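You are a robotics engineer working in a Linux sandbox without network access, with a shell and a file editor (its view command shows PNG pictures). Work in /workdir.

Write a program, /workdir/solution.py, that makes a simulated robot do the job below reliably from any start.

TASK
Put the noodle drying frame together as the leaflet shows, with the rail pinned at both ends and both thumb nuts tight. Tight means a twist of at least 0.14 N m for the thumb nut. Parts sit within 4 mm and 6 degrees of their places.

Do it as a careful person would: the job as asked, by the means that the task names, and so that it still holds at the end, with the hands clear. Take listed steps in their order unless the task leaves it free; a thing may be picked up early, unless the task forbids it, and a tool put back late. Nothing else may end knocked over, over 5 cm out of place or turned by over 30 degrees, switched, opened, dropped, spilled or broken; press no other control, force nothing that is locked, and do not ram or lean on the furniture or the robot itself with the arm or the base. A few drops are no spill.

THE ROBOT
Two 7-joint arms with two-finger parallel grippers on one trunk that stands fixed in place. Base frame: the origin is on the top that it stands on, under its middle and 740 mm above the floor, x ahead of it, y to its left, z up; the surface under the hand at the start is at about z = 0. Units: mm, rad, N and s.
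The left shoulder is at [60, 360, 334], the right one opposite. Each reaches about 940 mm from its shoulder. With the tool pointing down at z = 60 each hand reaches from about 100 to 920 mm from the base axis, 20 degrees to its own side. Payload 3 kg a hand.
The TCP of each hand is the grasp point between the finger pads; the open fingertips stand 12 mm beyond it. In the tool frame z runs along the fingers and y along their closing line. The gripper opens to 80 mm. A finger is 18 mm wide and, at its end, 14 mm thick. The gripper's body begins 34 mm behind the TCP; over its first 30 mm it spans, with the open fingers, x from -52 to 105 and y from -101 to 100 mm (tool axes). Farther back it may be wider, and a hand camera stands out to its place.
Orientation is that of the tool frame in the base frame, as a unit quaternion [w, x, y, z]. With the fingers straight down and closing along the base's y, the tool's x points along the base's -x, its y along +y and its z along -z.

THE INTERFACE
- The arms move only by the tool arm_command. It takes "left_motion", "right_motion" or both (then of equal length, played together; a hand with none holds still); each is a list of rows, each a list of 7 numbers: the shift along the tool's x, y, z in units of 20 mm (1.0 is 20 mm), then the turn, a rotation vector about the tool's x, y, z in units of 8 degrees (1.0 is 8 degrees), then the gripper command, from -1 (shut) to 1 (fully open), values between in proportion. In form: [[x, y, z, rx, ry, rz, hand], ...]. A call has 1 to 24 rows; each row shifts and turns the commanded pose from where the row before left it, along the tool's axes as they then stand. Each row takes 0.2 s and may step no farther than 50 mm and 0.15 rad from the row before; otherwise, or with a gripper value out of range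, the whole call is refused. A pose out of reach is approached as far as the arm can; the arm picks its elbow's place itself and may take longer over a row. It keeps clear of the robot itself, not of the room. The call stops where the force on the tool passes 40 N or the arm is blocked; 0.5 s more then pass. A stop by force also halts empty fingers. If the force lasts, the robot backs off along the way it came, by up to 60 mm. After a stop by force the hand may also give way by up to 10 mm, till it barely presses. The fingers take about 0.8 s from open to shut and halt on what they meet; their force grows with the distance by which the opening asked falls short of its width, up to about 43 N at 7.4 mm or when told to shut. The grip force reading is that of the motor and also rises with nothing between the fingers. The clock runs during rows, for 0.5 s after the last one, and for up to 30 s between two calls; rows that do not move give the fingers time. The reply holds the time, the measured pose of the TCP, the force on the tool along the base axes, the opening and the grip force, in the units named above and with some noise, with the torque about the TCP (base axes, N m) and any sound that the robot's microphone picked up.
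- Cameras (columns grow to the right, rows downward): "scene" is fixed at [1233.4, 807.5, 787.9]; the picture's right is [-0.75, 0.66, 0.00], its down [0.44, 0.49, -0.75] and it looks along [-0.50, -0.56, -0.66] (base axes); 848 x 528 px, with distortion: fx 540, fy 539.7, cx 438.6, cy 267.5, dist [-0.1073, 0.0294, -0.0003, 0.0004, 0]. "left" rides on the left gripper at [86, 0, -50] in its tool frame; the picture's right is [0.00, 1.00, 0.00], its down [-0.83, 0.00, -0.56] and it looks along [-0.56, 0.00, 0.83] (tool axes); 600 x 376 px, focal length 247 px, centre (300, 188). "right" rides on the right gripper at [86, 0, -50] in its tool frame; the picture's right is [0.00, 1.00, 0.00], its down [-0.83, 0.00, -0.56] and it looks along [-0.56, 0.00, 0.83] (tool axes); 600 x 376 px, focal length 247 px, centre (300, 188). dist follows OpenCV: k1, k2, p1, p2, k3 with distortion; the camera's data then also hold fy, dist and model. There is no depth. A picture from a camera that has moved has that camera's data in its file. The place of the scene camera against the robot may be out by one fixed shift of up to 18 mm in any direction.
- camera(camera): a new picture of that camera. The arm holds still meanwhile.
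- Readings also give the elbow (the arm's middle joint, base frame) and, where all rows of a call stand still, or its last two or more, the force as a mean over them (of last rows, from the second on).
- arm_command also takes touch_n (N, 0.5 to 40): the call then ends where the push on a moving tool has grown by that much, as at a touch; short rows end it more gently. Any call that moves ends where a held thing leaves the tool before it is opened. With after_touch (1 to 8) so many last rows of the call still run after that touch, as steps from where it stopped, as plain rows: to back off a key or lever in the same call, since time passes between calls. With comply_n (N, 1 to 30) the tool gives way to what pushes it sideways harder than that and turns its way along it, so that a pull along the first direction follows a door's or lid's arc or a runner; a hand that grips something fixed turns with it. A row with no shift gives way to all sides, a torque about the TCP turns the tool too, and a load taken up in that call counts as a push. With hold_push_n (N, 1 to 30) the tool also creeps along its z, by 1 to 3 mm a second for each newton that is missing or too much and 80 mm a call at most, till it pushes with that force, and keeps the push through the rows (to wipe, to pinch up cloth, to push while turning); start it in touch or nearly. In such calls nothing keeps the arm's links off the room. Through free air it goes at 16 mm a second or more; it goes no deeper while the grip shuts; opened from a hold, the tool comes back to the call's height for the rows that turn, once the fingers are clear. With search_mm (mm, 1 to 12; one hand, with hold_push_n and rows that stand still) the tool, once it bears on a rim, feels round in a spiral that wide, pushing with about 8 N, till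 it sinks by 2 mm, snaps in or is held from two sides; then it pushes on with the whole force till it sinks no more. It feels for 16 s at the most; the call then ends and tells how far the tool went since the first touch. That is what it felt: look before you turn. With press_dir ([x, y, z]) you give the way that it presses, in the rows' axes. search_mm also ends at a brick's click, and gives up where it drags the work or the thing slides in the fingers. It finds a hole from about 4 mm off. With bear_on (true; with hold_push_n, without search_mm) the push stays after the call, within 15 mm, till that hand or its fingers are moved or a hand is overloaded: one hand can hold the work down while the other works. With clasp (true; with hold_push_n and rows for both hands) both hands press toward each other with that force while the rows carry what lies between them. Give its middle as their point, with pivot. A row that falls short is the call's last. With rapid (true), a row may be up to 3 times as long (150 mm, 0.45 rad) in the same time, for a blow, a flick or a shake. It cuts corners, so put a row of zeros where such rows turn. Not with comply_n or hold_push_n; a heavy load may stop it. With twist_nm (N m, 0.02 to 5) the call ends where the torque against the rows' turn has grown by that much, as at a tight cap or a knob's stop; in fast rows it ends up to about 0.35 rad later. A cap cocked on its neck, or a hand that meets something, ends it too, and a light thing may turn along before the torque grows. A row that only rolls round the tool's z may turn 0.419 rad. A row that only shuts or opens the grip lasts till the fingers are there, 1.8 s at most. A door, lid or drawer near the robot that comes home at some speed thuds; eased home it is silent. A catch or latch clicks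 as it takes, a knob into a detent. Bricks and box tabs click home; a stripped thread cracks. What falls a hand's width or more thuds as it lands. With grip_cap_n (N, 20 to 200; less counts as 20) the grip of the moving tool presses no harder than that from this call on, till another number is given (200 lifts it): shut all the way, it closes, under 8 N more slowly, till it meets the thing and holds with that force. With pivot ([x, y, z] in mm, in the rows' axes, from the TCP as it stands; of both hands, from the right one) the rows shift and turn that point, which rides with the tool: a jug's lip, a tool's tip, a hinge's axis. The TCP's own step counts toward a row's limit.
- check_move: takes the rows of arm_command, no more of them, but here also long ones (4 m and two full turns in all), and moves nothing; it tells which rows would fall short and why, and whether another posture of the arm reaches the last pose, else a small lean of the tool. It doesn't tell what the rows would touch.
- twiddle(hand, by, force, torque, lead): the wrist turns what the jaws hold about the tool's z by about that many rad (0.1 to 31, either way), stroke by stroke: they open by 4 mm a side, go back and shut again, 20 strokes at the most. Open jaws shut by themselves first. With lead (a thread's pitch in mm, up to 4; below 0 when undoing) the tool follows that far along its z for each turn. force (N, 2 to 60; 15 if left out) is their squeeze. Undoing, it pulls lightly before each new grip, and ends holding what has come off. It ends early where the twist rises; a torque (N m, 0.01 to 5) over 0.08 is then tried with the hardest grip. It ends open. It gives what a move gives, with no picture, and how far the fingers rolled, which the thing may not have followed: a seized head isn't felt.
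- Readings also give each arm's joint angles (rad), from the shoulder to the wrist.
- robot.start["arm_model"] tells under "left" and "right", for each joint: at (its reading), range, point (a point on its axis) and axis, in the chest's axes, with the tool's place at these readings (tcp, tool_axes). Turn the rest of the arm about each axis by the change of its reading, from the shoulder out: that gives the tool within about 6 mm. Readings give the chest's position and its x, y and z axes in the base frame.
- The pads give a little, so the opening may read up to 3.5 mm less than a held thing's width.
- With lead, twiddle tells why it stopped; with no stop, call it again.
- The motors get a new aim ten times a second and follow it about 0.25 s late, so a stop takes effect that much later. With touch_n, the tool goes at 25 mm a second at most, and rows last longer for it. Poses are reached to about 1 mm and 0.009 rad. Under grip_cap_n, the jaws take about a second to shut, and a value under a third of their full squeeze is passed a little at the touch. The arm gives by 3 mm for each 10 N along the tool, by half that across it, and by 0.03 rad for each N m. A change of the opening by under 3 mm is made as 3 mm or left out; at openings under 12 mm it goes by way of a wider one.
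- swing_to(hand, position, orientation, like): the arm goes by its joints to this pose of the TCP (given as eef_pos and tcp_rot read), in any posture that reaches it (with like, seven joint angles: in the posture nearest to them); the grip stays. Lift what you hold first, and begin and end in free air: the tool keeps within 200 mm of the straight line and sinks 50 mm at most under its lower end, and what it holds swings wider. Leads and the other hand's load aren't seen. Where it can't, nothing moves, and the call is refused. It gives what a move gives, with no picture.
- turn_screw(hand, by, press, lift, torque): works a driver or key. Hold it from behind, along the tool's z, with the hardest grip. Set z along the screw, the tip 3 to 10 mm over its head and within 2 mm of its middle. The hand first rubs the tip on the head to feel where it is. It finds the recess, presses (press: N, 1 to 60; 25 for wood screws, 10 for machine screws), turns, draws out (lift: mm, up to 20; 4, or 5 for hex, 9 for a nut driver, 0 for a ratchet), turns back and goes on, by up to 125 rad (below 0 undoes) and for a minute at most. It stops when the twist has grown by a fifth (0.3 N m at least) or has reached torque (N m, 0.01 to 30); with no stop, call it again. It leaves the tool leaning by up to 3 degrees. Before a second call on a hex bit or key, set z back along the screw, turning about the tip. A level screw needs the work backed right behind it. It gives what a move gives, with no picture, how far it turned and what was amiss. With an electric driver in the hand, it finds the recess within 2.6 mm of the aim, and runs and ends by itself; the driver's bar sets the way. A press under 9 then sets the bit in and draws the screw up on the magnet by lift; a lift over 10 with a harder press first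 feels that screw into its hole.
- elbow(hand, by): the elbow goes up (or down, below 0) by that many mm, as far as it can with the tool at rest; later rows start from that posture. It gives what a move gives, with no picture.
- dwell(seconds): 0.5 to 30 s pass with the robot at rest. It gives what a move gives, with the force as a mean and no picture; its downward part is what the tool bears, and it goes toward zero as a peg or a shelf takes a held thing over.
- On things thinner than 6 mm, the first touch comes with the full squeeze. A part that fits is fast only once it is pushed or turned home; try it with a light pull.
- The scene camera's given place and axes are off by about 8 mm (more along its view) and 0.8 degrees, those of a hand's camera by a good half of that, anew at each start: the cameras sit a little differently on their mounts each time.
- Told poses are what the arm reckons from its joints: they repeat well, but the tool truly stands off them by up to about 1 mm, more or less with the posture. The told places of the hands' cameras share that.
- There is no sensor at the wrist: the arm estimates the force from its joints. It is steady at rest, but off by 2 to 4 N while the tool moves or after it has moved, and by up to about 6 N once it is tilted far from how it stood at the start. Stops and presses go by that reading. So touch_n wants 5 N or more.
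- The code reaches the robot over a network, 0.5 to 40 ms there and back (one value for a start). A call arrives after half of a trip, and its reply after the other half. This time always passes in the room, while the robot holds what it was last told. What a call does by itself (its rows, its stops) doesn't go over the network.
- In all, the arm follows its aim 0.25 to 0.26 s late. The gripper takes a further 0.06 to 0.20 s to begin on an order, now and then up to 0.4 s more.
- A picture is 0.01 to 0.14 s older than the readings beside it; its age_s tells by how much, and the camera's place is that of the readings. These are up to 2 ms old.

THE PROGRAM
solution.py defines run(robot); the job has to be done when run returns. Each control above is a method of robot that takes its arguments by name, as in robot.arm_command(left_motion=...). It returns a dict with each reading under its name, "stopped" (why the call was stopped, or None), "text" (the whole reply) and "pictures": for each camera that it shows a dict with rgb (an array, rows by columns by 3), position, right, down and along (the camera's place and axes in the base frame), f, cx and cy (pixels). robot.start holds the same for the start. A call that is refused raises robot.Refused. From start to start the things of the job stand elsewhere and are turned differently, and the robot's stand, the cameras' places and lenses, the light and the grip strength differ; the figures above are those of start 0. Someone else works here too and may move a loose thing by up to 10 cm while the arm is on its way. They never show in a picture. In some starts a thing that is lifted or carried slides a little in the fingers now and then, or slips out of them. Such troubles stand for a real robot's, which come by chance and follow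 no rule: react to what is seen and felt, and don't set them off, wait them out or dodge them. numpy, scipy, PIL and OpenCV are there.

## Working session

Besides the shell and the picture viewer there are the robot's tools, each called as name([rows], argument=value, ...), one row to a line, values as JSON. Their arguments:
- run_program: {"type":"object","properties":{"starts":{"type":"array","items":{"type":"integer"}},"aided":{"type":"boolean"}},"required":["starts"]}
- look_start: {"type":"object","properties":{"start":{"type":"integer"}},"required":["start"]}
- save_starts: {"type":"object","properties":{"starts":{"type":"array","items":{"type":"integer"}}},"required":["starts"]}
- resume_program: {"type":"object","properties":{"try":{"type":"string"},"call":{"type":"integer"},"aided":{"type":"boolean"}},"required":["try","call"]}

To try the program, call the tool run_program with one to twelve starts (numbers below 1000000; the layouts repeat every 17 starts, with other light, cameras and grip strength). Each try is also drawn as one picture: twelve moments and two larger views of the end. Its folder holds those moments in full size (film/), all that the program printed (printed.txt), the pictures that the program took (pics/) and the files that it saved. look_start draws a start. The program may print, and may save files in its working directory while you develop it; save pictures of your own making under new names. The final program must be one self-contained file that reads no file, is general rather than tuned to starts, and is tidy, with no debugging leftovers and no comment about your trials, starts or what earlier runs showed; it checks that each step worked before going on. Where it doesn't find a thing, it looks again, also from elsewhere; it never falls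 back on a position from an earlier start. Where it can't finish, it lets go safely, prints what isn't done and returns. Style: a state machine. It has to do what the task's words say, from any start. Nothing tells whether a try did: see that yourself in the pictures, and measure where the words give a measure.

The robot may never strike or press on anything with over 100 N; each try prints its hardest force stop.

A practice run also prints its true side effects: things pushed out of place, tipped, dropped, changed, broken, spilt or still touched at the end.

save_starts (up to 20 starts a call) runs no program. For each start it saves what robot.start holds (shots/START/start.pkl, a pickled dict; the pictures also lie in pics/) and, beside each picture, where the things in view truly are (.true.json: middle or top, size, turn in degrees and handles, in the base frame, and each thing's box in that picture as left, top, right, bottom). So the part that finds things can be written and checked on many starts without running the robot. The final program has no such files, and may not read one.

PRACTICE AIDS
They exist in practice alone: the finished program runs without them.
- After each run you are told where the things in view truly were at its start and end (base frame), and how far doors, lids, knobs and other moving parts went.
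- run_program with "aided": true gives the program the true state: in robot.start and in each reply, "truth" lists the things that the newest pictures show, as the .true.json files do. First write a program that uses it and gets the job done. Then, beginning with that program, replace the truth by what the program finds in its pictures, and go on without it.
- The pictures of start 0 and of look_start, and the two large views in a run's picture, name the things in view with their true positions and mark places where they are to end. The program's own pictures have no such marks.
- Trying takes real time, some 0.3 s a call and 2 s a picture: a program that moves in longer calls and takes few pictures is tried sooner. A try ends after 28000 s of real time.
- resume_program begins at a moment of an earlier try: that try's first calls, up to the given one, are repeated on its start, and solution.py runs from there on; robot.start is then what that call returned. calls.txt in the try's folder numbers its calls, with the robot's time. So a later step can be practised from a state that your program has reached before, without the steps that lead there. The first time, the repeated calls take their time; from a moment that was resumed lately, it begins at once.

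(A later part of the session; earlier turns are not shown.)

View /workdir/runs/039_start87/film.png

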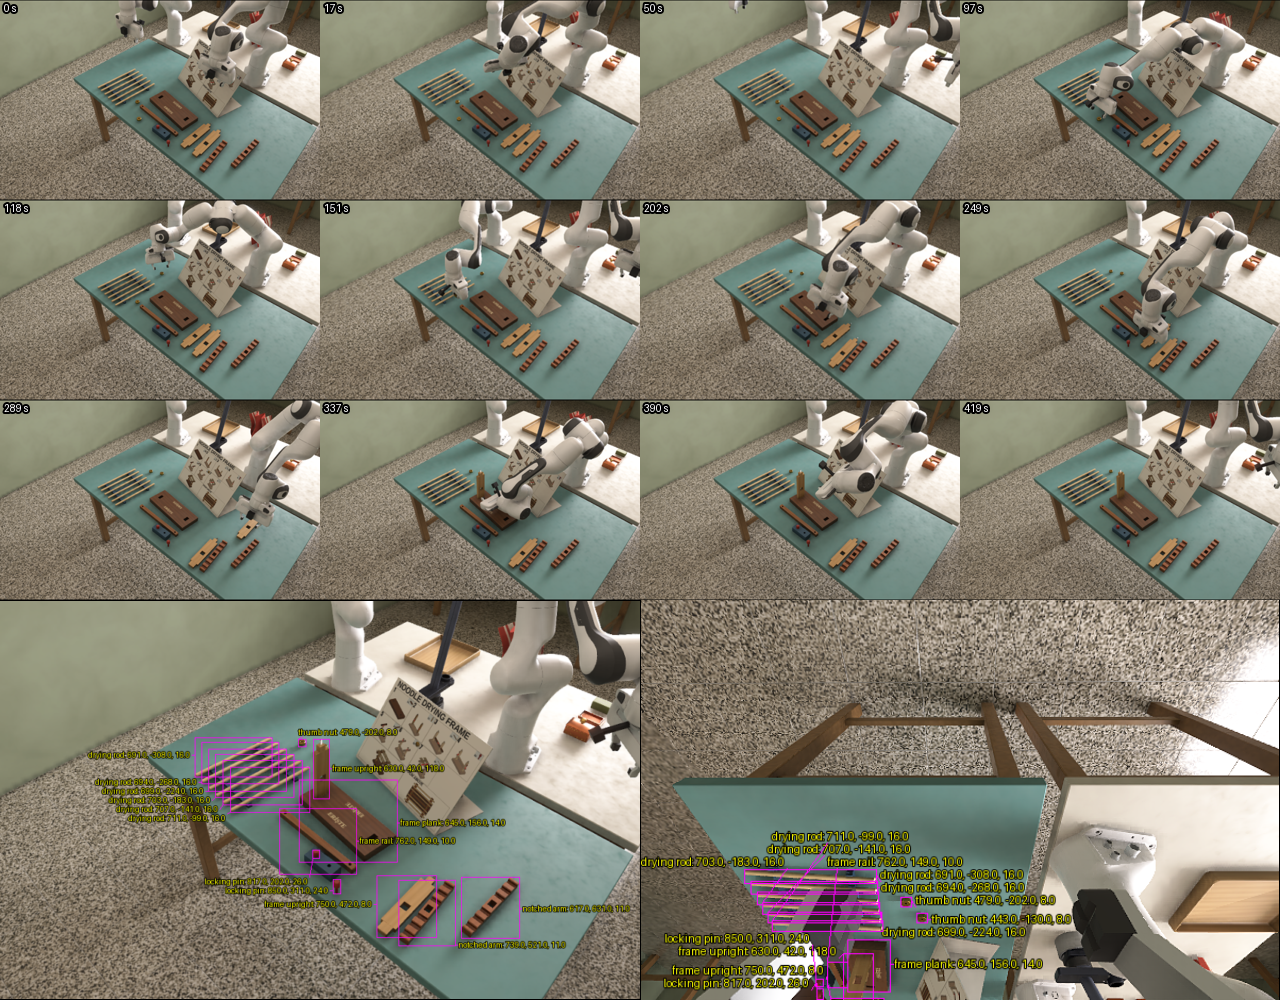

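```bash
cd /workdir && cat src/g_cell.py
```

```text
# ----------------------------------------------------------------------------
# The workplace: what stands where, looking at it and moving among it
# ----------------------------------------------------------------------------

KIT = {"block": 1, "upright": 2, "rail": 1, "arm": 2, "rod": 6, "pin": 2, "nut": 2}
REACH = ((-60, 980), (-850, 1000))   # the part of the table that is searched
HOVER = 45.0                         # height over a thing at which the hand stands by
RETREAT = 40.0                       # how far the hand draws back from a thing
TABLE = Boxes.spanning(((-900, 1600), both(1600), (-200, 0)))
BEHIND = Boxes.spanning(((-900, 120), both(190), (0, 1100)), ((-900, -60), both(1600), (0, 220)))


def slab(height):
    """Stands for all things on the table up to a height, till they are found."""
    return Boxes.spanning(((170, 1600), both(1600), (0, height)))


def bare_table(views, parts=()):
    """Which points of a fine grid over the table are bare but for the parts, and the table's extent."""
    points = ground(REACH, 4)
    bare = np.any([sample(colour_map(view, "table"), view.project(points)) > 0.5 for view in views], axis=0)
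    bare = cv2.medianBlur(bare.astype(np.uint8), 3)
    for box in (box for part in parts for box in corners(part.shape.hull.grown(10).moved(part.local))):
        cv2.fillConvexPoly(bare, cv2.convexHull(((box - points[0, 0])[:, :2] / 4).astype(np.int32)), 1)
    _, labels, sizes, _ = cv2.connectedComponentsWithStats(cv2.morphologyEx(bare, cv2.MORPH_OPEN, np.ones((5, 5))))
    if len(sizes) < 2:
        raise Trouble("the table is not in view")
    top = points[labels == 1 + sizes[1:, cv2.CC_STAT_AREA].argmax(), :2]
    return bare > 0, np.percentile(top, (0.5, 99.5), axis=0).T


def slanted(azimuth, slant):
    """A direction that is slanted from straight down toward an azimuth."""
    return carry(tool_turn(azimuth, slant), Z)


class Workplace:
    def __init__(self, robot):
        self.robot = robot
        self.hands = {name: Hand(robot, name, self.read) for name in HANDS}
        self.scene_mount = Node(camera_pose(robot.start["pictures"]["scene"]))
        self.table_colours = {}
        self.parts, self.plank = [], None
        self.moved = []                     # the parts that have been put down elsewhere
        self.last_seen = None               # where a thing was that has gone missing
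        self.unseen = slab(270)
        self.felt = Boxes()                 # where the fingers have met something unknown
        self.bare_table = self.table_top = None

    def read(self, reply):
        for hand in self.hands.values():
            hand.read(reply)

    def other(self, hand):
        return next(h for h in self.hands.values() if h is not hand)

    def tools(self):
        return {name: Node(hand.pose) for name, hand in self.hands.items()}

    def loose(self, kind=None):
        return [p for p in self.parts if p.parent is None and p.kind in KIT and kind in (None, p.kind)]

    def built(self):
        return [p for p in self.parts if isinstance(p.parent, Part)]

    def site(self):
        """The room that the finished frame takes up."""
        return Boxes.spanning((both(RAIL_END), both(108), (0, 236))).moved(self.plank.local)

    def missing(self, kind):
        return KIT[kind] - sum(p.kind == kind for p in self.parts)

    # -- moving about

    def obstacles(self, ignoring=()):
        """Everything that stands still: the table, the back of the robot and what is not held.
        A rod that lies in its notches may be brushed."""
        standing = [p.shape.hull.moved(p.world()).grown(-2.5 if p.kind == "rod" and p.parent else 0)
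                    for p in self.parts if p not in ignoring and not isinstance(p.parent, str)]
        return Boxes.joined([TABLE, BEHIND, self.unseen, self.felt] + standing)

    def obstacles_for(self, hand):
        other = self.other(hand)
        return Boxes.joined([self.obstacles(), other.bulk().grown(8), other.arm.base])

    def travel(self, hand, joints, target):
        """Takes an arm through free air to a posture; what it holds is kept over the table."""
        hand.parked = False
        over = self.table_top + (70, -70) if hand.load else None
        for _ in range(8):
            path = hand.arm.path(hand.joints, joints, hand.hand_bulk(), self.obstacles_for(hand), over)
            if path is None:
                break
            if hand.follow(path, target):
                return
        raise NoRoom(f"no clear way for the {hand.name} arm")

    def go_to_best(self, hand, targets, costs, margin=20):
        """Takes the tool to the cheapest of the poses that leave it this much room, and opens empty fingers."""
        targets, obstacles = np.array(targets), self.obstacles_for(hand)
        room = hand.arm.hand_bulk(OPEN, hand.load_bulk()).moved(targets).gaps(obstacles, margin + 15).min(1)
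        costs = np.where(room >= margin, np.array(costs) + (margin + 15 - room) / 30, np.inf)
        order = [k for k in np.argsort(costs) if np.isfinite(costs[k])]
        for first in range(0, len(order), 48):
            batch = order[first:first + 48]
            strain, joints = hand.arm.postures(targets[batch, None], obstacles, hand.joints, 8)
            best = np.argmin(strain + costs[batch])
            if np.isfinite(strain[best]):
                self.travel(hand, joints[best, 0], targets[batch[best]])
                if not hand.load:
                    hand.open()
                return
        raise NoRoom(f"no room for the {hand.name} hand")

    def back_off(self, hand):
        """Draws a hand back or up, whichever gives it more room, if it needs any."""
        targets = np.array([hand.aim, hand.aim @ shift(0, 0, -RETREAT), shift(0, 0, RETREAT) @ hand.aim])
        room = hand.hand_bulk().moved(targets).gaps(self.obstacles_for(hand), 60).min(1)
        hand.glide(targets[room.argmax()], step=12, touch_n=20, rest=1)

    def park(self, hand):
        if not hand.parked:
            targets = [shift(330, hand.side * 720, 380) @ tool_turn(yaw, 0) for yaw in range(0, 360, 45)]
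            self.go_to_best(hand, targets, np.zeros(len(targets)))
            hand.parked = True

    # -- looking

    def picture(self, camera):
        picture = self.robot.camera(camera=camera)["pictures"][camera]
        mount, bulk = self.scene_mount, []
        for name, hand in self.hands.items():
            if name == camera:
                hand.pose, mount = camera_pose(picture) @ inverse(hand.told_mount), hand.mount
            else:
                bulk += [hand.arm.link_bulk(hand.joints).grown(-6), hand.arm.palm.moved(hand.pose), hand.arm.base]
            bulk.append(fingers(hand.gap).grown(1.5).moved(hand.pose))
        view = View(picture, mount, self.tools(), Boxes.joined(bulk))
        colour = table_colour(view)
        if colour is not None:
            self.table_colours[camera] = colour
        view.table_colour = self.table_colours.get(camera, next(iter(self.table_colours.values()), np.zeros(3)))
        return view

    def aim_camera(self, hand, point, directions, distance, cost=lambda tool: 0.0):
        """Has a hand's camera look at a point along one of the directions."""
        targets = [shift(point) @ aligned(-Z, direction) @ turn(Z, roll) @ DOWN @ shift(0, 0, -distance)
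                   @ inverse(hand.mount.local) for direction in directions for roll in range(0, 360, 30)]
        self.go_to_best(hand, targets, [cost(tool) for tool in targets])

    def view_of(self, hand, *aim):
        self.aim_camera(hand, *aim)
        return self.picture(hand.name)

    def view_from_above(self, hand, point, distance):
        directions = [-Z] + [slanted(azimuth, slant) for slant in (20, 40) for azimuth in range(0, 360, 45)]
        return self.view_of(hand, point, directions, distance,
                            lambda tool: angle_between((tool @ hand.mount.local)[:3, 2], -Z) / 10)

    def close_views(self):
        """Pictures from the hands that are at the work."""
        return [self.picture(name) for name, hand in self.hands.items() if not hand.parked]

    def watch(self, hand, points, tools):
        """Has the other hand look at points from the side, if it can keep clear of these poses of the hand."""
        watcher, middle = self.other(hand), points.mean(0)
        screens = Boxes.joined([hand.bulk()] + [p.shape.solid.moved(p.world()) for p in self.built()])

        def cost(tool):
            eye = (tool @ watcher.mount.local)[:3, 3]
            return 8 * screens.hide(points, eye).mean() + 3 * (1 - abs(unit(eye - middle) @ hand.pose[:3, 1]))

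        self.unseen = Boxes.joined([hand.hand_bulk().moved(tool) for tool in tools])
        with contextlib.suppress(NoRoom):
            self.aim_camera(watcher, middle, [slanted(azimuth, slant) for azimuth in range(0, 360, 20)
                                              for slant in (50, 70)], 210, cost)
        self.unseen = Boxes()

    def overview(self, attempt):
        """Pictures of the whole table from high up, from other places at each attempt."""
        for hand in self.hands.values():
            hand.glide(shift(0, 0, max(0, 380 - hand.pose[2, 3])) @ hand.pose, step=45)
        for hand in self.hands.values():
            self.park(hand)
        views = [self.picture("scene")]
        middle = (bare_table(views)[1][0, 1] - 295) * X + carry(turn(Z, 140 * attempt), 70 * X) * (attempt > 0)
        for hand in self.hands.values():
            self.park(self.other(hand))
            views += [self.view_from_above(hand, middle + hand.side * y * Y, 430) for y in (170, 500)]
        return views

    def views_round(self, point):
        """Three close pictures of a point from each hand, with the hand turned differently."""
        views, directions = [], [slanted(azimuth, 28) for azimuth in range(0, 360, 45)]
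        for hand in reversed(self.hands.values()):
            self.park(self.other(hand))
            turns = [hand.pose]
            for _ in range(3):
                views.append(self.view_of(hand, point, directions, 270,
                                          lambda tool: sum(max(0, 80 - apart(tool, t)[1]) for t in turns) / 15))
                turns.append(hand.pose)
        return views

    def survey(self, attempt):
        """Looks the table over, corrects the cameras and finds the things."""
        self.parts, self.unseen = [], slab(270)
        self.scene_mount.local = camera_pose(self.robot.start["pictures"]["scene"])
        for hand in self.hands.values():
            hand.mount.local = hand.told_mount
        wide = self.overview(attempt)
        leaflet = find_leaflet(wide)
        planks = [p for view in wide[1:] for p in find("plank", [view], [], REACH, 1, RESTS["plank"], ROUGH)]
        if not (leaflet and planks):
            raise Trouble("the plank and the leaflet are not both in view")
        plank = Part("plank", levelled(max(planks, key=lambda p: p.score).local))
        self.parts, self.unseen = [leaflet], slab(60)
        views = wide + self.views_round(plank.local[:3, 3])
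        agreeing = calibrate(views, plank, [leaflet])
        if wide[0] not in agreeing or any(sum(v.mount is h.mount for v in agreeing) < 3 for h in self.hands.values()):
            raise Trouble("the cameras do not agree about the plank")
        fit(views, [leaflet], {leaflet: FLAT}, [plank], (10, 6, 3, 1.5))
        self.parts, self.plank = [leaflet, plank], plank
        for kind in KIT:
            self.parts += find(kind, wide, self.parts, REACH, KIT[kind], RESTS[kind][:2 if kind == "pin" else 1])
        things = self.parts[1:]
        result = fit(views, things, {**dict.fromkeys(things, FLAT), **camera_leeway(views)}, self.parts)
        print('SURVEY',len(agreeing),shares(result),len(things),file=LOG)
        if result.share(plank) < 0.85:
            raise Trouble("the plank has not stayed where it was")
        self.bare_table, self.table_top = bare_table(wide, [p for p in self.loose() if p.kind != "rod"])
        self.unseen = Boxes()

    def still_there(self, views, part):
        """Whether a loose thing lies where it did; close views follow it if it has crept."""
        close, before = [view for view in views if view.mount.parent], part.local
        if part.kind == "rail" and rolled_over(close, part, self.parts):
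            return False
        if colour_fit(close, part, self.parts)[1] < 0.45:
            colour, shown = colour_fit(views, part, self.parts)
            return shown < 0.6 or colour > 0.15
        if merit(views, part, self.parts, (2, 2, 0.3, 0.1, 0.1, 1.5)) > 0.5:
            part.local = before
            return True
        part.local = before
        search(views, part, self.parts, (7, 7, 0, 0, 0, 3))
        print('LOOSE',part.kind,six(before),six(part.local),file=LOG)
        return merit(views, part, self.parts, FLAT) > CONVINCING

    def check_loose(self, views, near=None):
        """Forgets the loose things that the views show to be gone, and tells which they are."""
        gone = [part for part in self.loose() if (near is None or length((part.local[:3, 3] - near)[:2]) < 330)
                and not self.still_there(views, part)]
        for part in gone:
            print('GONE',part.kind,six(part.local),file=LOG)
            self.forget(part)
        return gone

    def forget(self, part):
        self.last_seen = part.world(self.tools())[:3, 3]
        self.parts.remove(part)

    def seek(self):
        """Looks for the missing things, from over where one was last seen and then from elsewhere."""
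        spots = [(750, 170), (600, -170), (600, 500), (600, -500), (350, 500), (350, -500), (750, -100)]
        if self.last_seen is not None:
            x, y, _ = self.last_seen
            spots = [(x, y), (x - 130, y - 130), (x - 130, y + 130)] + spots
        self.unseen = slab(60)
        for x, y in spots:
            hand, views = self.hands["left" if y > 0 else "right"], []
            for aside in both(60):
                with contextlib.suppress(NoRoom):
                    self.park(self.other(hand))
                    views.append(self.view_from_above(hand, (min(x, 800), y + aside, 0), 330))
            views.append(self.picture("scene"))
            self.check_loose(views)
            for kind in filter(self.missing, KIT):
                self.parts += find(kind, views, self.parts, REACH, self.missing(kind))
            print('SEEK',x,y,[(p.kind,six(p.local).tolist(),round(p.score,2)) for p in self.parts[-2:] if hasattr(p,'score')],list(filter(self.missing, KIT)),file=LOG)
            if not any(self.missing(kind) for kind in KIT if kind != "block"):
                break
        self.unseen, self.last_seen = Boxes(), None
```

```bash
cd /workdir && cat src/f_hands.py; cat off.py; grep -n -e "seated pin" -e "seated rail" -e "REACH" -e "SHIFTED rail" -e "SHIFTED plank" -e "inspect rail" -e "inspect pin" -e "CHECKPOINT" -e TROUBLE runs/039_start86/log.txt | cut -c1-200
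```

```text
# ----------------------------------------------------------------------------
# The hands: readings and moves
# ----------------------------------------------------------------------------

LEG = np.array([0.4, 0.4, 0.5, 0.5, 0.55, 0.55, 0.85])     # rad: longer swings stray from their planned way


class Trouble(Exception):
    """A step did not work out."""


class NoRoom(Trouble):
    """An arm has no way to where it is wanted."""


def tool_turn(yaw, tilt):
    """The tool pointing down, tilted about its closing line and turned about the
    vertical. With a tilt above 0 the camera swings down and looks flatter."""
    return turn(Z, yaw) @ turn(Y, -tilt) @ DOWN


def between(waypoints, step, degrees):
    """Poses that lead through the waypoints by steps no larger than these."""
    poses = [waypoints[0]]
    for a, b in zip(waypoints, waypoints[1:]):
        distance, angle = apart(a, b)
        count = max(1, int(np.ceil(max(distance / step, angle / degrees))))
        poses += [blend(a, b, (k + 1) / count) for k in range(count)]
    return poses


class Hand:
    def __init__(self, robot, name, report):
        self.robot, self.name, self.report = robot, name, report
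        self.arm = Arm(robot.start, name)
        self.slim_arm = Arm(robot.start, name, link_room=1.5, palm_room=0.7)
        self.read(robot.start)
        self.aim = self.pose                # the commanded pose
        self.opening = self.gap             # the commanded opening
        self.told_mount = inverse(self.pose) @ camera_pose(robot.start["pictures"][name])
        self.mount = Node(self.told_mount, name)
        self.side = 1 if name == "left" else -1
        self.load, self.held_width, self.parked = None, 0.0, False

    def read(self, reply):
        def reading(key):
            return np.array(reply[f"{self.name}_{key}"], float)

        self.pose = pose(Rotation.from_quat(np.roll(reading("tcp_rot"), -1)).as_matrix(), reading("eef_pos"))
        self.joints, self.force, self.moment = reading("joint angles"), reading("ft_force"), reading("moment")
        self.gap = float(np.clip(reading("finger_gap"), 0, OPEN))

    def call(self, control, **arguments):
        reply = getattr(self.robot, control)(**arguments)
        self.report(reply)
        distance, angle = apart(self.aim, self.pose)
        if reply["stopped"] or distance > 6 or angle > 3:
            self.aim = self.pose
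        if self.load and self.gap < self.held_width - 6.5:
            raise Trouble(f"the {self.load.kind} has slipped out of the fingers")
        return reply

    def load_bulk(self):
        return self.load.shape.hull.moved(self.load.local) if self.load else Boxes()

    def hand_bulk(self):
        return self.arm.hand_bulk(self.gap, self.load_bulk())

    def bulk(self):
        return self.arm.bulk(self.joints, self.hand_bulk())

    def glide(self, *targets, step=30.0, rest=0, **options):
        """Straight moves of the tool through the targets; tells why they stopped, if they did."""
        poses = between([self.aim, *targets], step, min(step / 5 + 1, 7.5))
        poses += poses[-1:] * rest
        for first in range(0, len(poses) - 1, 24):
            chunk = poses[first:first + 25]
            moves = [inverse(a) @ b for a, b in zip(chunk, chunk[1:])]
            rows = [np.r_[m[:3, 3] / 20, np.degrees(spin_of(m)) / 8, self.opening / 40 - 1].tolist() for m in moves]
            self.aim = chunk[-1]
            stopped = self.call("arm_command", **{f"{self.name}_motion": rows}, **options)["stopped"]
            if stopped or self.aim is not chunk[-1]:
                return stopped or "the arm fell short"
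        return None

    def set_fingers(self, opening):
        self.opening = float(np.clip(opening, 0, OPEN))
        self.glide(self.aim, rest=1)

    def open(self):
        if self.opening < OPEN - 1:
            self.set_fingers(OPEN)

    def swing(self, joints, target=None):
        """One short move by the joints, made in halves where it is refused."""
        before, self.aim = self.aim, self.arm.forward(joints) if target is None else target
        orientation = np.roll(Rotation.from_matrix(self.aim[:3, :3]).as_quat(), 1)
        try:
            stopped = self.call("swing_to", hand=self.name, position=self.aim[:3, 3].tolist(),
                                orientation=orientation.tolist(), like=np.asarray(joints).tolist())["stopped"]
        except self.robot.Refused as refusal:
            self.aim = before
            if np.abs(joints - self.joints).max() < 0.15:
                raise Trouble(f"the {self.name} arm would not swing: {refusal}") from None
            self.swing((self.joints + joints) / 2)
            return self.swing(joints, target)
        if stopped:
            raise Trouble(f"the {self.name} arm did not get there: {stopped}")

    def follow(self, path, target):
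        """Swings through joint waypoints to a pose; gives up where the arm takes another posture."""
        legs = [q for a, b in zip(path, path[1:]) for q in np.linspace(a, b, int(max(abs(b - a) / LEG)) + 2)[1:]]
        for joints in legs[:-1]:
            self.swing(joints)
            if np.abs(self.joints - joints).max() > 0.15:
                return False
        self.swing(legs[-1], target)
        return np.abs(self.joints - legs[-1]).max() < 0.4
from dev import *
import time
_cwd=os.getcwd(); os.chdir('/tmp'); CK=None; exec(open('/workdir/harness.py').read()); os.chdir(_cwd); LOG=sys.stdout
class Fake: pass
def offline(f):
    ck=pickle.load(open(f,'rb')); r=Fake(); r.start=ck['start']; w=Workplace(r); w.read(ck['last']); load_state(w,ck['state']); return w
def why(hand,route,opening,obst):
    route=np.array(route); g=hand.arm.hand_bulk(opening).moved(route).gaps(obst,8)
    c,q=hand.arm.postures(route[None],obst,None,30); c2,q2=hand.arm.postures(route[None],Boxes(),None,30)
    return 'gaps',g.min(1).round(1),'box',g.argmin(1),'cost',c.round(2),'free',c2.round(2)
70:CHECKPOINT 00 call 51 cpu 17.7
219:CHECKPOINT 01 call 142 cpu 104.6
233:TROUBLE the upright has slipped out of the fingers
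308:CHECKPOINT 02 call 190 cpu 119.5
513:SHIFTED plank [628.35 123.43  -0.93  -0.02  -0.03  83.56] [628.43 122.13  -0.27  -0.03  -0.03  83.47] 685 724
541:CHECKPOINT 03 call 291 cpu 127.8
555:REACH rail right 0.07 [-22.6    0.36   0.07] [-157.     -0.      7.18    0.    155.      0.  ]
569:seated rail [-0.69  0.41 -0.07  0.2  -0.03 -0.16] host [628.28 124.49  -0.39   0.01  -0.    83.4 ]
621:seated pin [ 0.24 -0.29  0.66  0.35  0.24 -0.  ] host [ 0.55  0.58 98.13  0.5   0.06 -0.09]
623:CHECKPOINT 04 call 339 cpu 138.5
676:seated pin [-0.3  -0.05  0.12 -0.35  0.04 -0.  ] host [-0.08 -0.02 98.12 -0.28 -0.02 -0.21]
678:CHECKPOINT 05 call 371 cpu 142.5
726:CHECKPOINT 06 call 398 cpu 145.3
769:CHECKPOINT 07 call 420 cpu 146.6
815:CHECKPOINT 08 call 445 cpu 153.3
823:REACH nut right 0.1 [0.02 0.03 7.28] [  -0.05   -0.12   16.   -115.55 -137.7    -1.39]
860:SHIFTED rail [ 0.2   0.28 97.59 -0.26  0.03 -0.04] [-1.2   0.24 97.45 -0.3   0.05 -0.06] 801 863
884:REACH arm right 0.1 [-0.01 -0.27  0.17] [   0.     -0.02   17.   -127.18 -127.18   -0.11]
917:TROUBLE the fingers missed the nut
943:  inspect pin [ 0.04 -0.04 -0.    0.05  0.06  0.  ] 1.0 3 [0.97 0.7 ]
944:  inspect pin [ 0.05 -0.12  0.01  0.17  0.05  0.  ] 0.91 9 [0.95 0.7 ]
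975:TROUBLE the nut has slipped out of the fingers
998:  inspect pin [ 0.01  0.01  0.   -0.01  0.01  0.  ] 1.0 4 [0.99 0.64]
999:  inspect pin [ 0.   -0.07 -0.01  0.09 -0.02 -0.  ] 0.96 10 [0.95 0.7 ]
1053:CHECKPOINT 09 call 562 cpu 173.9
1061:REACH nut left 0.0 [-0.02  0.08  6.8 ] [   0.06   -0.11   16.   -102.77 -146.78   -0.65]
1111:REACH arm left 0.13 [0.01 0.35 0.13] [  -0.05    0.01   17.   -127.1   127.1    -0.59]
1169:CHECKPOINT 10 call 619 cpu 188.3
1213:CHECKPOINT 11 call 643 cpu 197.4
1260:CHECKPOINT 12 call 669 cpu 204.2
1286:SHIFTED rail [ 2.5  -0.62 97.67 -0.44  0.03 -0.05] [-1.5  -0.85 97.69 -0.49  0.02 -0.1 ] 552 574
1302:SHIFTED rail [-1.15 -0.85 97.63 -0.57  0.03 -0.03] [ 1.11 -0.95 97.62 -0.74  0.03 -0.02] 1053 1061
1306:CHECKPOINT 13 call 693 cpu 210.1
1353:CHECKPOINT 14 call 719 cpu 215.1
1400:CHECKPOINT 15 call 745 cpu 217.4
1424:  inspect pin [-0.    0.01 -0.   -0.01 -0.01  0.  ] 0.2 0 [0.85 0.32]
1425:  inspect pin [ 0.02 -0.18 -0.    0.24  0.01  0.  ] 0.94 11 [0.94 0.69]
```

```bash
cd /workdir && cat xj.py; sed -n 1403,1432p runs/039_start86/log.txt | cut -c1-250; grep -n "class Shape" -A60 src/b_shapes.py | head -120
```

```text
def judge(robot):
    things={}
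    for c in ('left','right','scene'):
        for t in robot.camera(camera=c).get('truth') or []: things[(t['name'],tuple(t['centre']))]=t
    things=list(things.values()); pl=[t for t in things if 'plank' in t['name']]
    if not pl: return
    P=inverse(shift(*pl[0]['centre'][:2],0)@turn(Z,pl[0]['yaw']))
    places={'upright':[(s*116,0,118.5) for s in (-1,1)],'rail':[(0,0,97.5)],'pin':[(s*134,0,101.5) for s in (-1,1)],'arm':[(s*116,0,209) for s in (-1,1)],'nut':[(s*116,0,228) for s in (-1,1)],'rod':[(0,y,216.8) for y in NOTCHES]}
    out=[]
    for k,ps in places.items():
        c=np.array([carry(P,t['centre']) for t in things if t['name'].endswith(k)]).reshape(-1,3)
        out.append(k+' '+' '.join('%.1f'%np.linalg.norm(c-p,axis=1).min() if len(c) else '-' for p in ps))
    ang={k:[round((t['yaw']-pl[0]['yaw']+90)%180-90) for t in things if t['name'].endswith(k)] for k in ('upright','rail','arm','rod')}
    log('JUDGE',' | '.join(out),'t',robot.last['time'],'yaw',*ang.values())
def run(robot):
    robot=Spy(robot)
    try:
        if CK:
            w,ck=resumed(robot); job=Job.__new__(Job); job.place=w; job.slots=slots_of(w); job.slot=job.plan=None; job.troubles=0; job.fetched=[]; job.inspected=False; job.robot=robot; state=job.choose
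        else: job=Job(robot); state=job.survey
        old=Job.choose; seen=[None]
        def choose(self):
            n=sum(s.part is not None for s in self.slots)
            if n!=seen[0]:
                if seen[0] is not None or not CK: checkpoint(self.place,'%02d'%n)
                seen[0]=n
            if n>=STOP and n<15 and all(s.settled for s in self.slots if s.part): return None
            return old(self)
        Job.choose=choose
        if CK: state=job.choose
        job.run(state)
        judge(robot)
    finally: flush()
#747 camera right
   = v232r
#748 t=1330.4 swing r [612.0, 33.9, 308.2] F[-0.6, 0.7, 1.5] gap 80.0 {'dq': 0.003} 
#749 t=1332.5 swing r [592.5, 111.5, 308.9] F[-1.8, -0.2, 1.5] gap 80.0 {'dq': 0.022} 
#750 t=1333.9 swing r [549.6, 214.0, 353.2] F[-2.0, 1.1, 0.8] gap 80.0 {'dq': 0.048} 
#751 camera right
   = v233r
#752 camera scene
   = v234s
  fit plank 0.98/174 upright 0.82/43,0.92/44 rail 0.78/103 arm 0.88/259,0.88/197 rod 0.97/303,0.92/284,0.90/284,0.97/267,0.96/270,0.94/297 pin 0.94/12 nut 0.91/45,0.83/36
  skew [np.float64(0.01), np.float64(-0.16), np.float64(0.02), np.float64(-0.13)]
  inspect rod [-0.85  0.65  0.78  0.   -0.01 -0.  ] 0.97 293 [0.96 1.  ]
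  inspect rod [-0.49  0.55  1.08 -0.   -0.04 -0.14] 0.94 279 [0.95 1.  ]
  inspect rod [0.85 0.49 1.02 0.   0.21 0.11] 0.96 261 [0.95 1.  ]
  inspect rod [ 0.5   0.77  0.87  0.    0.17 -0.02] 0.97 261 [0.96 1.  ]
  inspect rod [ 1.68  0.14  0.62  0.    0.19 -0.12] 0.92 261 [0.96 1.  ]
  inspect rod [ 1.25 -0.48  0.59 -0.    0.09  0.07] 0.9 258 [0.91 1.  ]
  inspect nut [ 0.03 -0.09  0.38  0.05  0.05 -0.  ] 0.83 30 [0.97 0.62]
  inspect nut [-0.03  0.08  0.92 -0.07  0.02  0.  ] 0.91 41 [0.96 0.64]
  inspect arm [-0.09  0.21  0.1   0.03 -0.45  0.04] 0.88 175 [0.94 0.69]
  inspect arm [ 0.12 -0.14  0.09 -0.   -1.01  0.  ] 0.88 227 [0.94 0.71]
  inspect pin [-0.    0.01 -0.   -0.01 -0.01  0.  ] 0.2 0 [0.85 0.32]
  inspect pin [ 0.02 -0.18 -0.    0.24  0.01  0.  ] 0.94 11 [0.94 0.69]
STATE choose
#753 t=1338.0 dwell r [549.6, 213.8, 353.1] F[-1.6, 1.4, 1.7] gap 80.0 {'seconds': 1} 
#754 t=1340.2 swing r [689.1, -166.0, 338.1] F[-0.4, 0.9, 1.8] gap 80.0 {'dq': 0.016} 
  SWING from [0.016, 0.309, 0.492, 1.766, -0.904, 1.162, -2.286] like [-0.3  -0.02  0.1   2.03 -0.51  1.17 -2.35] to [ 581. -540.  368.] got [-0.375, -0.023, 0.18, 2.039, -0.504, 1.162, -2.347]
#755 t=1341.5 swing r [580.5, -539.9, 368.1] F[-0.8, -0.5, 1.5] gap 80.0 {'dq': 0.078} 
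#756 t=1342.9 swing r [328.7, -718.2, 380.4] F[-1.1, -0.5, 1.1] gap 80.0 {'dq': 0.015} 
#757 camera left
23:class Shape:
24-    """Edges to be matched with pictures, and boxes that stand for the solid."""
25-
26-    STEP = 2.5
27-
28-    def __init__(self, kind, colour):
29-        self.kind, self.colour = kind, colour
30-        self.edges = np.zeros((0, 14))   # point, tangent, both face normals, convex, smooth
31-        self.lathes = []
32-        self.solid = Boxes()             # lies within the part: what hides things
33-        self.hull = Boxes()              # encloses the part: what the robot avoids
34-
35-    def edge(self, a, b, n1, n2, convex=True):
36-        a, b = np.asarray(a, float), np.asarray(b, float)
37-        count = max(1, int(length(b - a) / self.STEP) - 1)
38-        s = np.linspace(0, 1, count + 2)[1:-1, None]
39-        rest = np.tile(np.r_[unit(b - a), unit(n1), unit(n2), convex, False], (count, 1))
40-        self.edges = np.vstack([self.edges, np.hstack([a + s * (b - a), rest])])
41-
42-    def prism(self, outline, axes, low, high, hole=False):
43-        """An anticlockwise outline in the first two axes, drawn out along the third."""
44-        u, v, w = np.array(axes, float)
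45-        outline = np.array(outline[::-1] if hole else outline, float)
46-        sides = np.roll(outline, -1, 0) - outline
47-        points = outline[:, :1] * u + outline[:, 1:] * v
48-        normals = unit(sides[:, 1:] * u - sides[:, :1] * v)
49-        for k, a in enumerate(points):
50-            b = points[(k + 1) % len(points)]
51-            self.edge(a + low * w, b + low * w, normals[k], -w)
52-            self.edge(a + high * w, b + high * w, normals[k], w)
53-            convex = sides[k - 1, 0] * sides[k, 1] > sides[k - 1, 1] * sides[k, 0]
54-            self.edge(a + low * w, a + high * w, normals[k - 1], normals[k], convex)
55-
56-    def ring(self, T, radius, before, after, convex=True, smooth=False):
57-        """A circle about T's z between two faces with (radial, axial) normals."""
58-        a = np.linspace(0, 2 * np.pi, max(16, int(radius * 3.5)), endpoint=False)
59-        out = np.c_[np.cos(a), np.sin(a), 0 * a] @ T[:3, :3].T
60-        axis = T[:3, 2]
61-        rows = np.hstack([T[:3, 3] + radius * out, np.cross(axis, out),
62-                          before[0] * out + before[1] * axis, after[0] * out + after[1] * axis,
63-                          np.tile([convex, smooth], (len(a), 1))])
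64-        self.edges = np.vstack([self.edges, rows])
65-
66-    def lathe(self, profile, T=pose()):
67-        """A (radius, height) profile, from the bottom up, turned about T's z."""
68-        profile = np.array(profile, float)
69-        sides = unit(np.diff(profile, axis=0))
70-        normals = np.c_[sides[:, 1], -sides[:, 0]]
71-        for k in range(1, len(sides)):
72-            convex = sides[k - 1, 0] * sides[k, 1] > sides[k - 1, 1] * sides[k, 0]
73-            self.ring(T @ shift(0, 0, profile[k, 1]), profile[k, 0], normals[k - 1], normals[k], convex,
74-                      smooth=sides[k - 1] @ sides[k] > 0.8)
75-        for (r0, h0), (r1, h1), normal in zip(profile, profile[1:], normals):
76-            if h1 - h0 > 1.5:
77-                self.lathes.append((T, r0, h0, r1, h1, normal))
78-                r = min(r0, r1)
79-                core = Boxes.spanning(*[((-a * r, a * r), (-b * r, b * r), (h0, h1))
80-                                        for a, b in ((.92, .38), (.7, .7), (.38, .92))])
81-                self.solid = Boxes.joined([self.solid, core.moved(T)])
82-
83-    def fill(self, *spans):
```

```bash
cd /workdir && sed -n 1,140p src/c_fitting.py
```

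```text
# ----------------------------------------------------------------------------
# Fitting the models to pictures
# ----------------------------------------------------------------------------

def camera_pose(picture):
    axes = np.array([picture["right"], picture["down"], picture["along"]], float).T
    u, _, v = np.linalg.svd(axes)
    return pose(u @ v, picture["position"])


def sample(image, pixels):
    """Interpolated values of an image at pixel positions of any shape."""
    flat = np.asarray(pixels, np.float32).reshape(-1, 2)
    padded = np.pad(flat, ((0, -len(flat) % 256 or 256), (0, 0))).reshape(-1, 256, 2)
    values = cv2.remap(image, padded, None, cv2.INTER_LINEAR, borderMode=cv2.BORDER_CONSTANT)
    return values.reshape(-1, *image.shape[2:])[:len(flat)].reshape(*np.shape(pixels)[:-1], *image.shape[2:])


class View:
    """A picture with its camera, the hands' poses at that time and the robot's bulk."""

    def __init__(self, picture, mount, tools, bulk):
        self.rgb = np.asarray(picture["rgb"])[..., :3]
        self.mount, self.tools, self.bulk = mount, tools, bulk
        self.focal = np.array([picture["f"], picture.get("fy", picture["f"])], float)
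        self.centre = np.array([picture["cx"], picture["cy"]], float) - 0.5
        self.distortion = np.array(picture.get("dist", np.zeros(5)), float)
        self.size = np.array(self.rgb.shape[1::-1])
        self.smooth = cv2.GaussianBlur(self.rgb.astype(np.float32), (0, 0), 0.6)
        self.table_colour = None
        self.cache = {}

    @property
    def camera(self):
        return self.mount.world(self.tools)

    def project(self, points, camera=None):
        """Pixels of points; those outside the field of view land far off the picture."""
        local = carry(inverse(self.camera if camera is None else camera), points)
        n = local[..., :2] / np.maximum(local[..., 2:], 1e-3)
        r2 = (n * n).sum(-1, keepdims=True)
        if self.distortion.any():
            k1, k2, p1, p2, k3 = self.distortion
            a, b, r2 = n[..., :1], n[..., 1:], np.minimum(r2, 1.6)
            n = n * (1 + r2 * (k1 + r2 * (k2 + r2 * k3))) + np.concatenate(
                [2 * p1 * a * b + p2 * (r2 + 2 * a * a), p1 * (r2 + 2 * b * b) + 2 * p2 * a * b], -1)
        return np.clip(n * self.focal + self.centre, -9000, 9000)

    def inside(self, pixels, border=3):
        return ((pixels > border) & (pixels < self.size - 1 - border)).all(-1)

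    def edge_field(self, blur):
        """The picture's edges as vectors at twice their angle, spread over blur pixels."""
        level = max(0, round(2 * np.log2(blur)))
        if level not in self.cache:
            gx, gy = (cv2.Sobel(self.smooth, cv2.CV_32F, *order, scale=1 / 8) for order in ((1, 0), (0, 1)))
            field = np.dstack([(gx * gx - gy * gy).sum(2), (2 * gx * gy).sum(2)])
            field /= (np.linalg.norm(field, axis=2) + (self.smooth.mean(2) + 20) / 2.5)[..., None]
            self.cache[level] = cv2.GaussianBlur(field, (0, 0), 2 ** (level / 2)) * 2 ** (level / 2)
        return self.cache[level]

    def visible_edges(self, part, others):
        """The part's edge points that this view should show, with their places in it."""
        T, camera = part.world(self.tools), self.camera
        eye = carry(inverse(T), camera[:3, 3])
        points, tangents, outward, convex, rim = part.shape.outline(eye)
        pixels = self.project(carry(T, points), camera)
        keep = self.inside(pixels)
        keep[keep] = ~part.shape.solid.grown(-0.1).hide(points[keep] + 0.25 * outward[keep], eye)
        screens = Boxes.joined([self.bulk] + [o.shape.solid.grown(0.7).moved(o.world(self.tools))
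                                              for o in others if o is not part])
        keep[keep] = ~screens.hide(carry(T, points[keep]), camera[:3, 3])
        points, tangents, outward, pixels = points[keep], tangents[keep], outward[keep], pixels[keep]
        along = self.project(carry(T, points + tangents), camera) - pixels
        normals = unit(along)[:, ::-1] * (1, -1)
        away = self.project(carry(T, points + outward), camera) - pixels
        normals *= np.where((normals * away).sum(1) < 0, -1, 1)[:, None]
        weights = np.clip(np.linalg.norm(along, axis=1) * Shape.STEP / 5, 0.05, 1)
        return SimpleNamespace(points=points, pixels=pixels, normals=normals, weights=weights,
                               convex=convex[keep], rim=rim[keep])

    def match(self, part, others, reach):
        """For each clear model edge point, the picture's edge within reach (pixels)."""
        e = self.visible_edges(part, others)
        keep = e.convex.copy()
        if len(e.points) > 1:
            i, j = cKDTree(e.pixels).query_pairs(6, output_type="ndarray").T
            across = np.abs(((e.pixels[i] - e.pixels[j]) * e.normals[i]).sum(1))
            twins = (across > 0.5) & (across < 2.6) & (np.abs((e.normals[i] * e.normals[j]).sum(1)) > 0.985)
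            keep[i[twins]] = keep[j[twins]] = False
        points, pixels, normals = e.points[keep], e.pixels[keep], e.normals[keep]
        offsets = np.arange(-reach - 1.5, reach + 1.51, 0.5)
        line = pixels[:, None] + offsets[None, :, None] * normals[:, None]
        sideways = (normals[:, ::-1] * (1, -1))[:, None]
        profile = sum(sample(self.smooth, line + k * sideways) for k in (-1.5, -0.5, 0.5, 1.5)) / 4
        slope = np.linalg.norm(profile[:, 2:] - profile[:, :-2], axis=2)
        slope /= np.sqrt((profile[:, 1:-1].mean(2) + 20) / 120)
        middle, offsets = slope[:, 1:-1], offsets[2:-2]
        peaks = (middle >= slope[:, :-2]) & (middle > slope[:, 2:]) & (middle > 4)
        merit = peaks * np.sqrt(np.minimum(middle, 40)) * np.exp(-0.5 * (offsets / reach) ** 2)
        rows, best = np.arange(len(points)), merit.argmax(1)
        low, top, high = (slope[rows, best + k] for k in range(3))
        found = offsets[best] + 0.25 * (high - low) / np.maximum(2 * top - low - high, 1e-3)
        hit = merit[rows, best] > 0
        return SimpleNamespace(view=self, part=part, points=points, normals=normals, hit=hit,
                               targets=pixels + np.where(hit, found, 0)[:, None] * normals,
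                               errors=np.where(hit, found, np.inf), weights=e.weights[keep],
                               trust=hit * e.weights[keep] * np.minimum(top / 12, 1))


def pivot_of(node):
    """The point that a node turns about when it is corrected, in its parent's axes."""
    if not isinstance(node, Part) or isinstance(node.parent, Part):
        return node.local[:3, 3].copy()
    return np.zeros(3) if isinstance(node.parent, str) else carry(node.local, node.shape.middle())


def search(views, part, others, spans):
    """Tries the part, with all that rides on it, all over the spans (three lengths, three
    angles, either way) and leaves it where its edges lie best on those of the views."""
    group = [part] + [other for other in others if other.rides_on(part)]
    squares = (carry(part.local, part.shape.edges[:, :3]) - pivot_of(part)) ** 2
    scale = np.r_[1, 1, 1, np.radians(np.sqrt((squares.sum(1, keepdims=True) - squares).max(0)))]
    spans = np.array(spans) * scale
    step = 2.0
    while np.prod(2 * np.floor(spans / step + 0.3) + 1) > 2500:
        step *= 1.2
    while True:
        grid = np.array(list(itertools.product(*[np.arange(-n, n + 1) for n in np.floor(spans / step + 0.3)])))
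        grid = grid * step / scale
        turns, pivot = Rotation.from_rotvec(grid[:, 3:], degrees=True).as_matrix(), pivot_of(part)
        score = -1e-6 * (grid ** 2).sum(1)
        for view in views:
            to_parent, edges = part.local @ inverse(part.world(view.tools)), []
            for member in group:
                e = view.visible_edges(member, [part, *others])
                points = carry(to_parent @ member.world(view.tools), e.points)
                edges.append(np.c_[points, e.normals, e.weights][e.convex])
            edges = np.vstack(edges)
            if len(edges) < 4:
```

```bash
cd /workdir && cat ed.py && grep -n "def fingers" -A14 src/e_arm.py && grep -n "def hand_bulk" -A8 src/e_arm.py && grep -n "def gaps" -A22 src/a_geometry.py && grep -n "def heading" -A4 src/a_geometry.py && grep -n "def middle" -A4 src/b_shapes.py
```

```text
import glob
def path(f): return glob.glob('/workdir/src/'+f.split('.')[0]+'*')[0]
def sub(f,a,b,n=1):
    s=open(path(f)).read()
    assert s.count(a)==n,(f,a,s.count(a))
    open(path(f),'w').write(s.replace(a,b))
def between(f,a,b,new):
    s=open(path(f)).read(); i=s.index(a); j=s.index(b,i) if b else len(s)
    open(path(f),'w').write(s[:i]+new+s[j:])
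9:def fingers(opening):
10-    g = opening / 2
11-    return Boxes.spanning(*[(both(x), (side * (g + y0), side * (g + y1)), z) for side in both(1)
12-                            for x, y0, y1, z in ((9, 0, 14, (-6, 12)), (10, 6, 20, (-16, -6)),
13-                                                 (10.5, 11, 26, (-36, -16)))])
14-
15-
16-def palm(hand):
17-    """The hand without its fingers."""
18-    knob = (-48, 48 if hand == "left" else -48, -130)
19-    return Boxes.joined([
20-        Boxes.spanning((both(20), both(102), (-120, -34)), rounded=6),
21-        Boxes.spanning(((-52, -28), both(16), (-82, -45))),
22-        Boxes([shift(87, 0, -66) @ turn(Y, -34)], [(14, 14, 14)]),
23-        Boxes.capsule((20, 0, -92), (80, 0, -72), 7),
125:    def hand_bulk(self, opening, load=Boxes()):
126-        return Boxes.joined([self.palm, fingers(opening), load])
127-
128-    def bulk(self, q, hand_bulk):
129-        return Boxes.joined([self.link_bulk(q), hand_bulk.moved(self.forward(q))])
130-
131-    def strain(self, q):
132-        """How awkward postures are: near a joint's limit, stretched out or near singular."""
133-        room = np.minimum(q - self.low, self.high - q)
155:    def gaps(self, other, limit=40.0):
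156-        """Least separation of each of these boxes from the others, at most limit."""
157-        poses = self.poses.reshape(-1, 4, 4)
158-        result = np.full(len(poses), float(limit))
159-        if not len(self) or not len(other):
160-            return result.reshape(self.poses.shape[:-2])
161-        index = np.arange(len(poses)) % len(self)
162-        halves, radii = self.halves[index], self.radii[index]
163-        reach = np.linalg.norm(halves, axis=1) + radii + limit
164-        for T, half, radius in zip(other.poses, other.halves, other.radii):
165-            offset = (poses[:, :3, 3] - T[:3, 3]) @ T[:3, :3]
166-            outside = np.sign(offset) * np.maximum(np.abs(offset) - half, 0)
167-            i = np.flatnonzero(np.einsum("nk,nk->n", outside, outside) < (reach + radius) ** 2)
168-            if not len(i):
169-                continue
170-            A = poses[i, :3, :3].transpose(0, 2, 1) @ T[:3, :3]
171-            B = np.broadcast_to(np.eye(3), A.shape)
172-            crossed = np.cross(A[:, :, None], B[:, None]).reshape(-1, 9, 3)
173-            axes = np.concatenate([A, B, crossed, outside[i, None]], axis=1)
174-            norms = np.linalg.norm(axes, axis=2)
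175-            gap = (np.abs(axes @ offset[i, :, None])[..., 0] - np.abs(axes) @ half
176-                   - (np.abs(axes @ A.transpose(0, 2, 1)) @ halves[i, :, None])[..., 0])
177-            gap = np.where(norms > 1e-3, gap / np.maximum(norms, 1e-3), -np.inf).max(1)
83:def heading(v):
84-    return float(np.degrees(np.arctan2(v[1], v[0])))
85-
86-
87-def levelled(T):
94:    def middle(self):
95-        return (self.edges[:, :3].min(0) + self.edges[:, :3].max(0)) / 2
96-
97-    def outline(self, eye):
98-        """Points, tangents, outward directions, convexity and whether they are on
```

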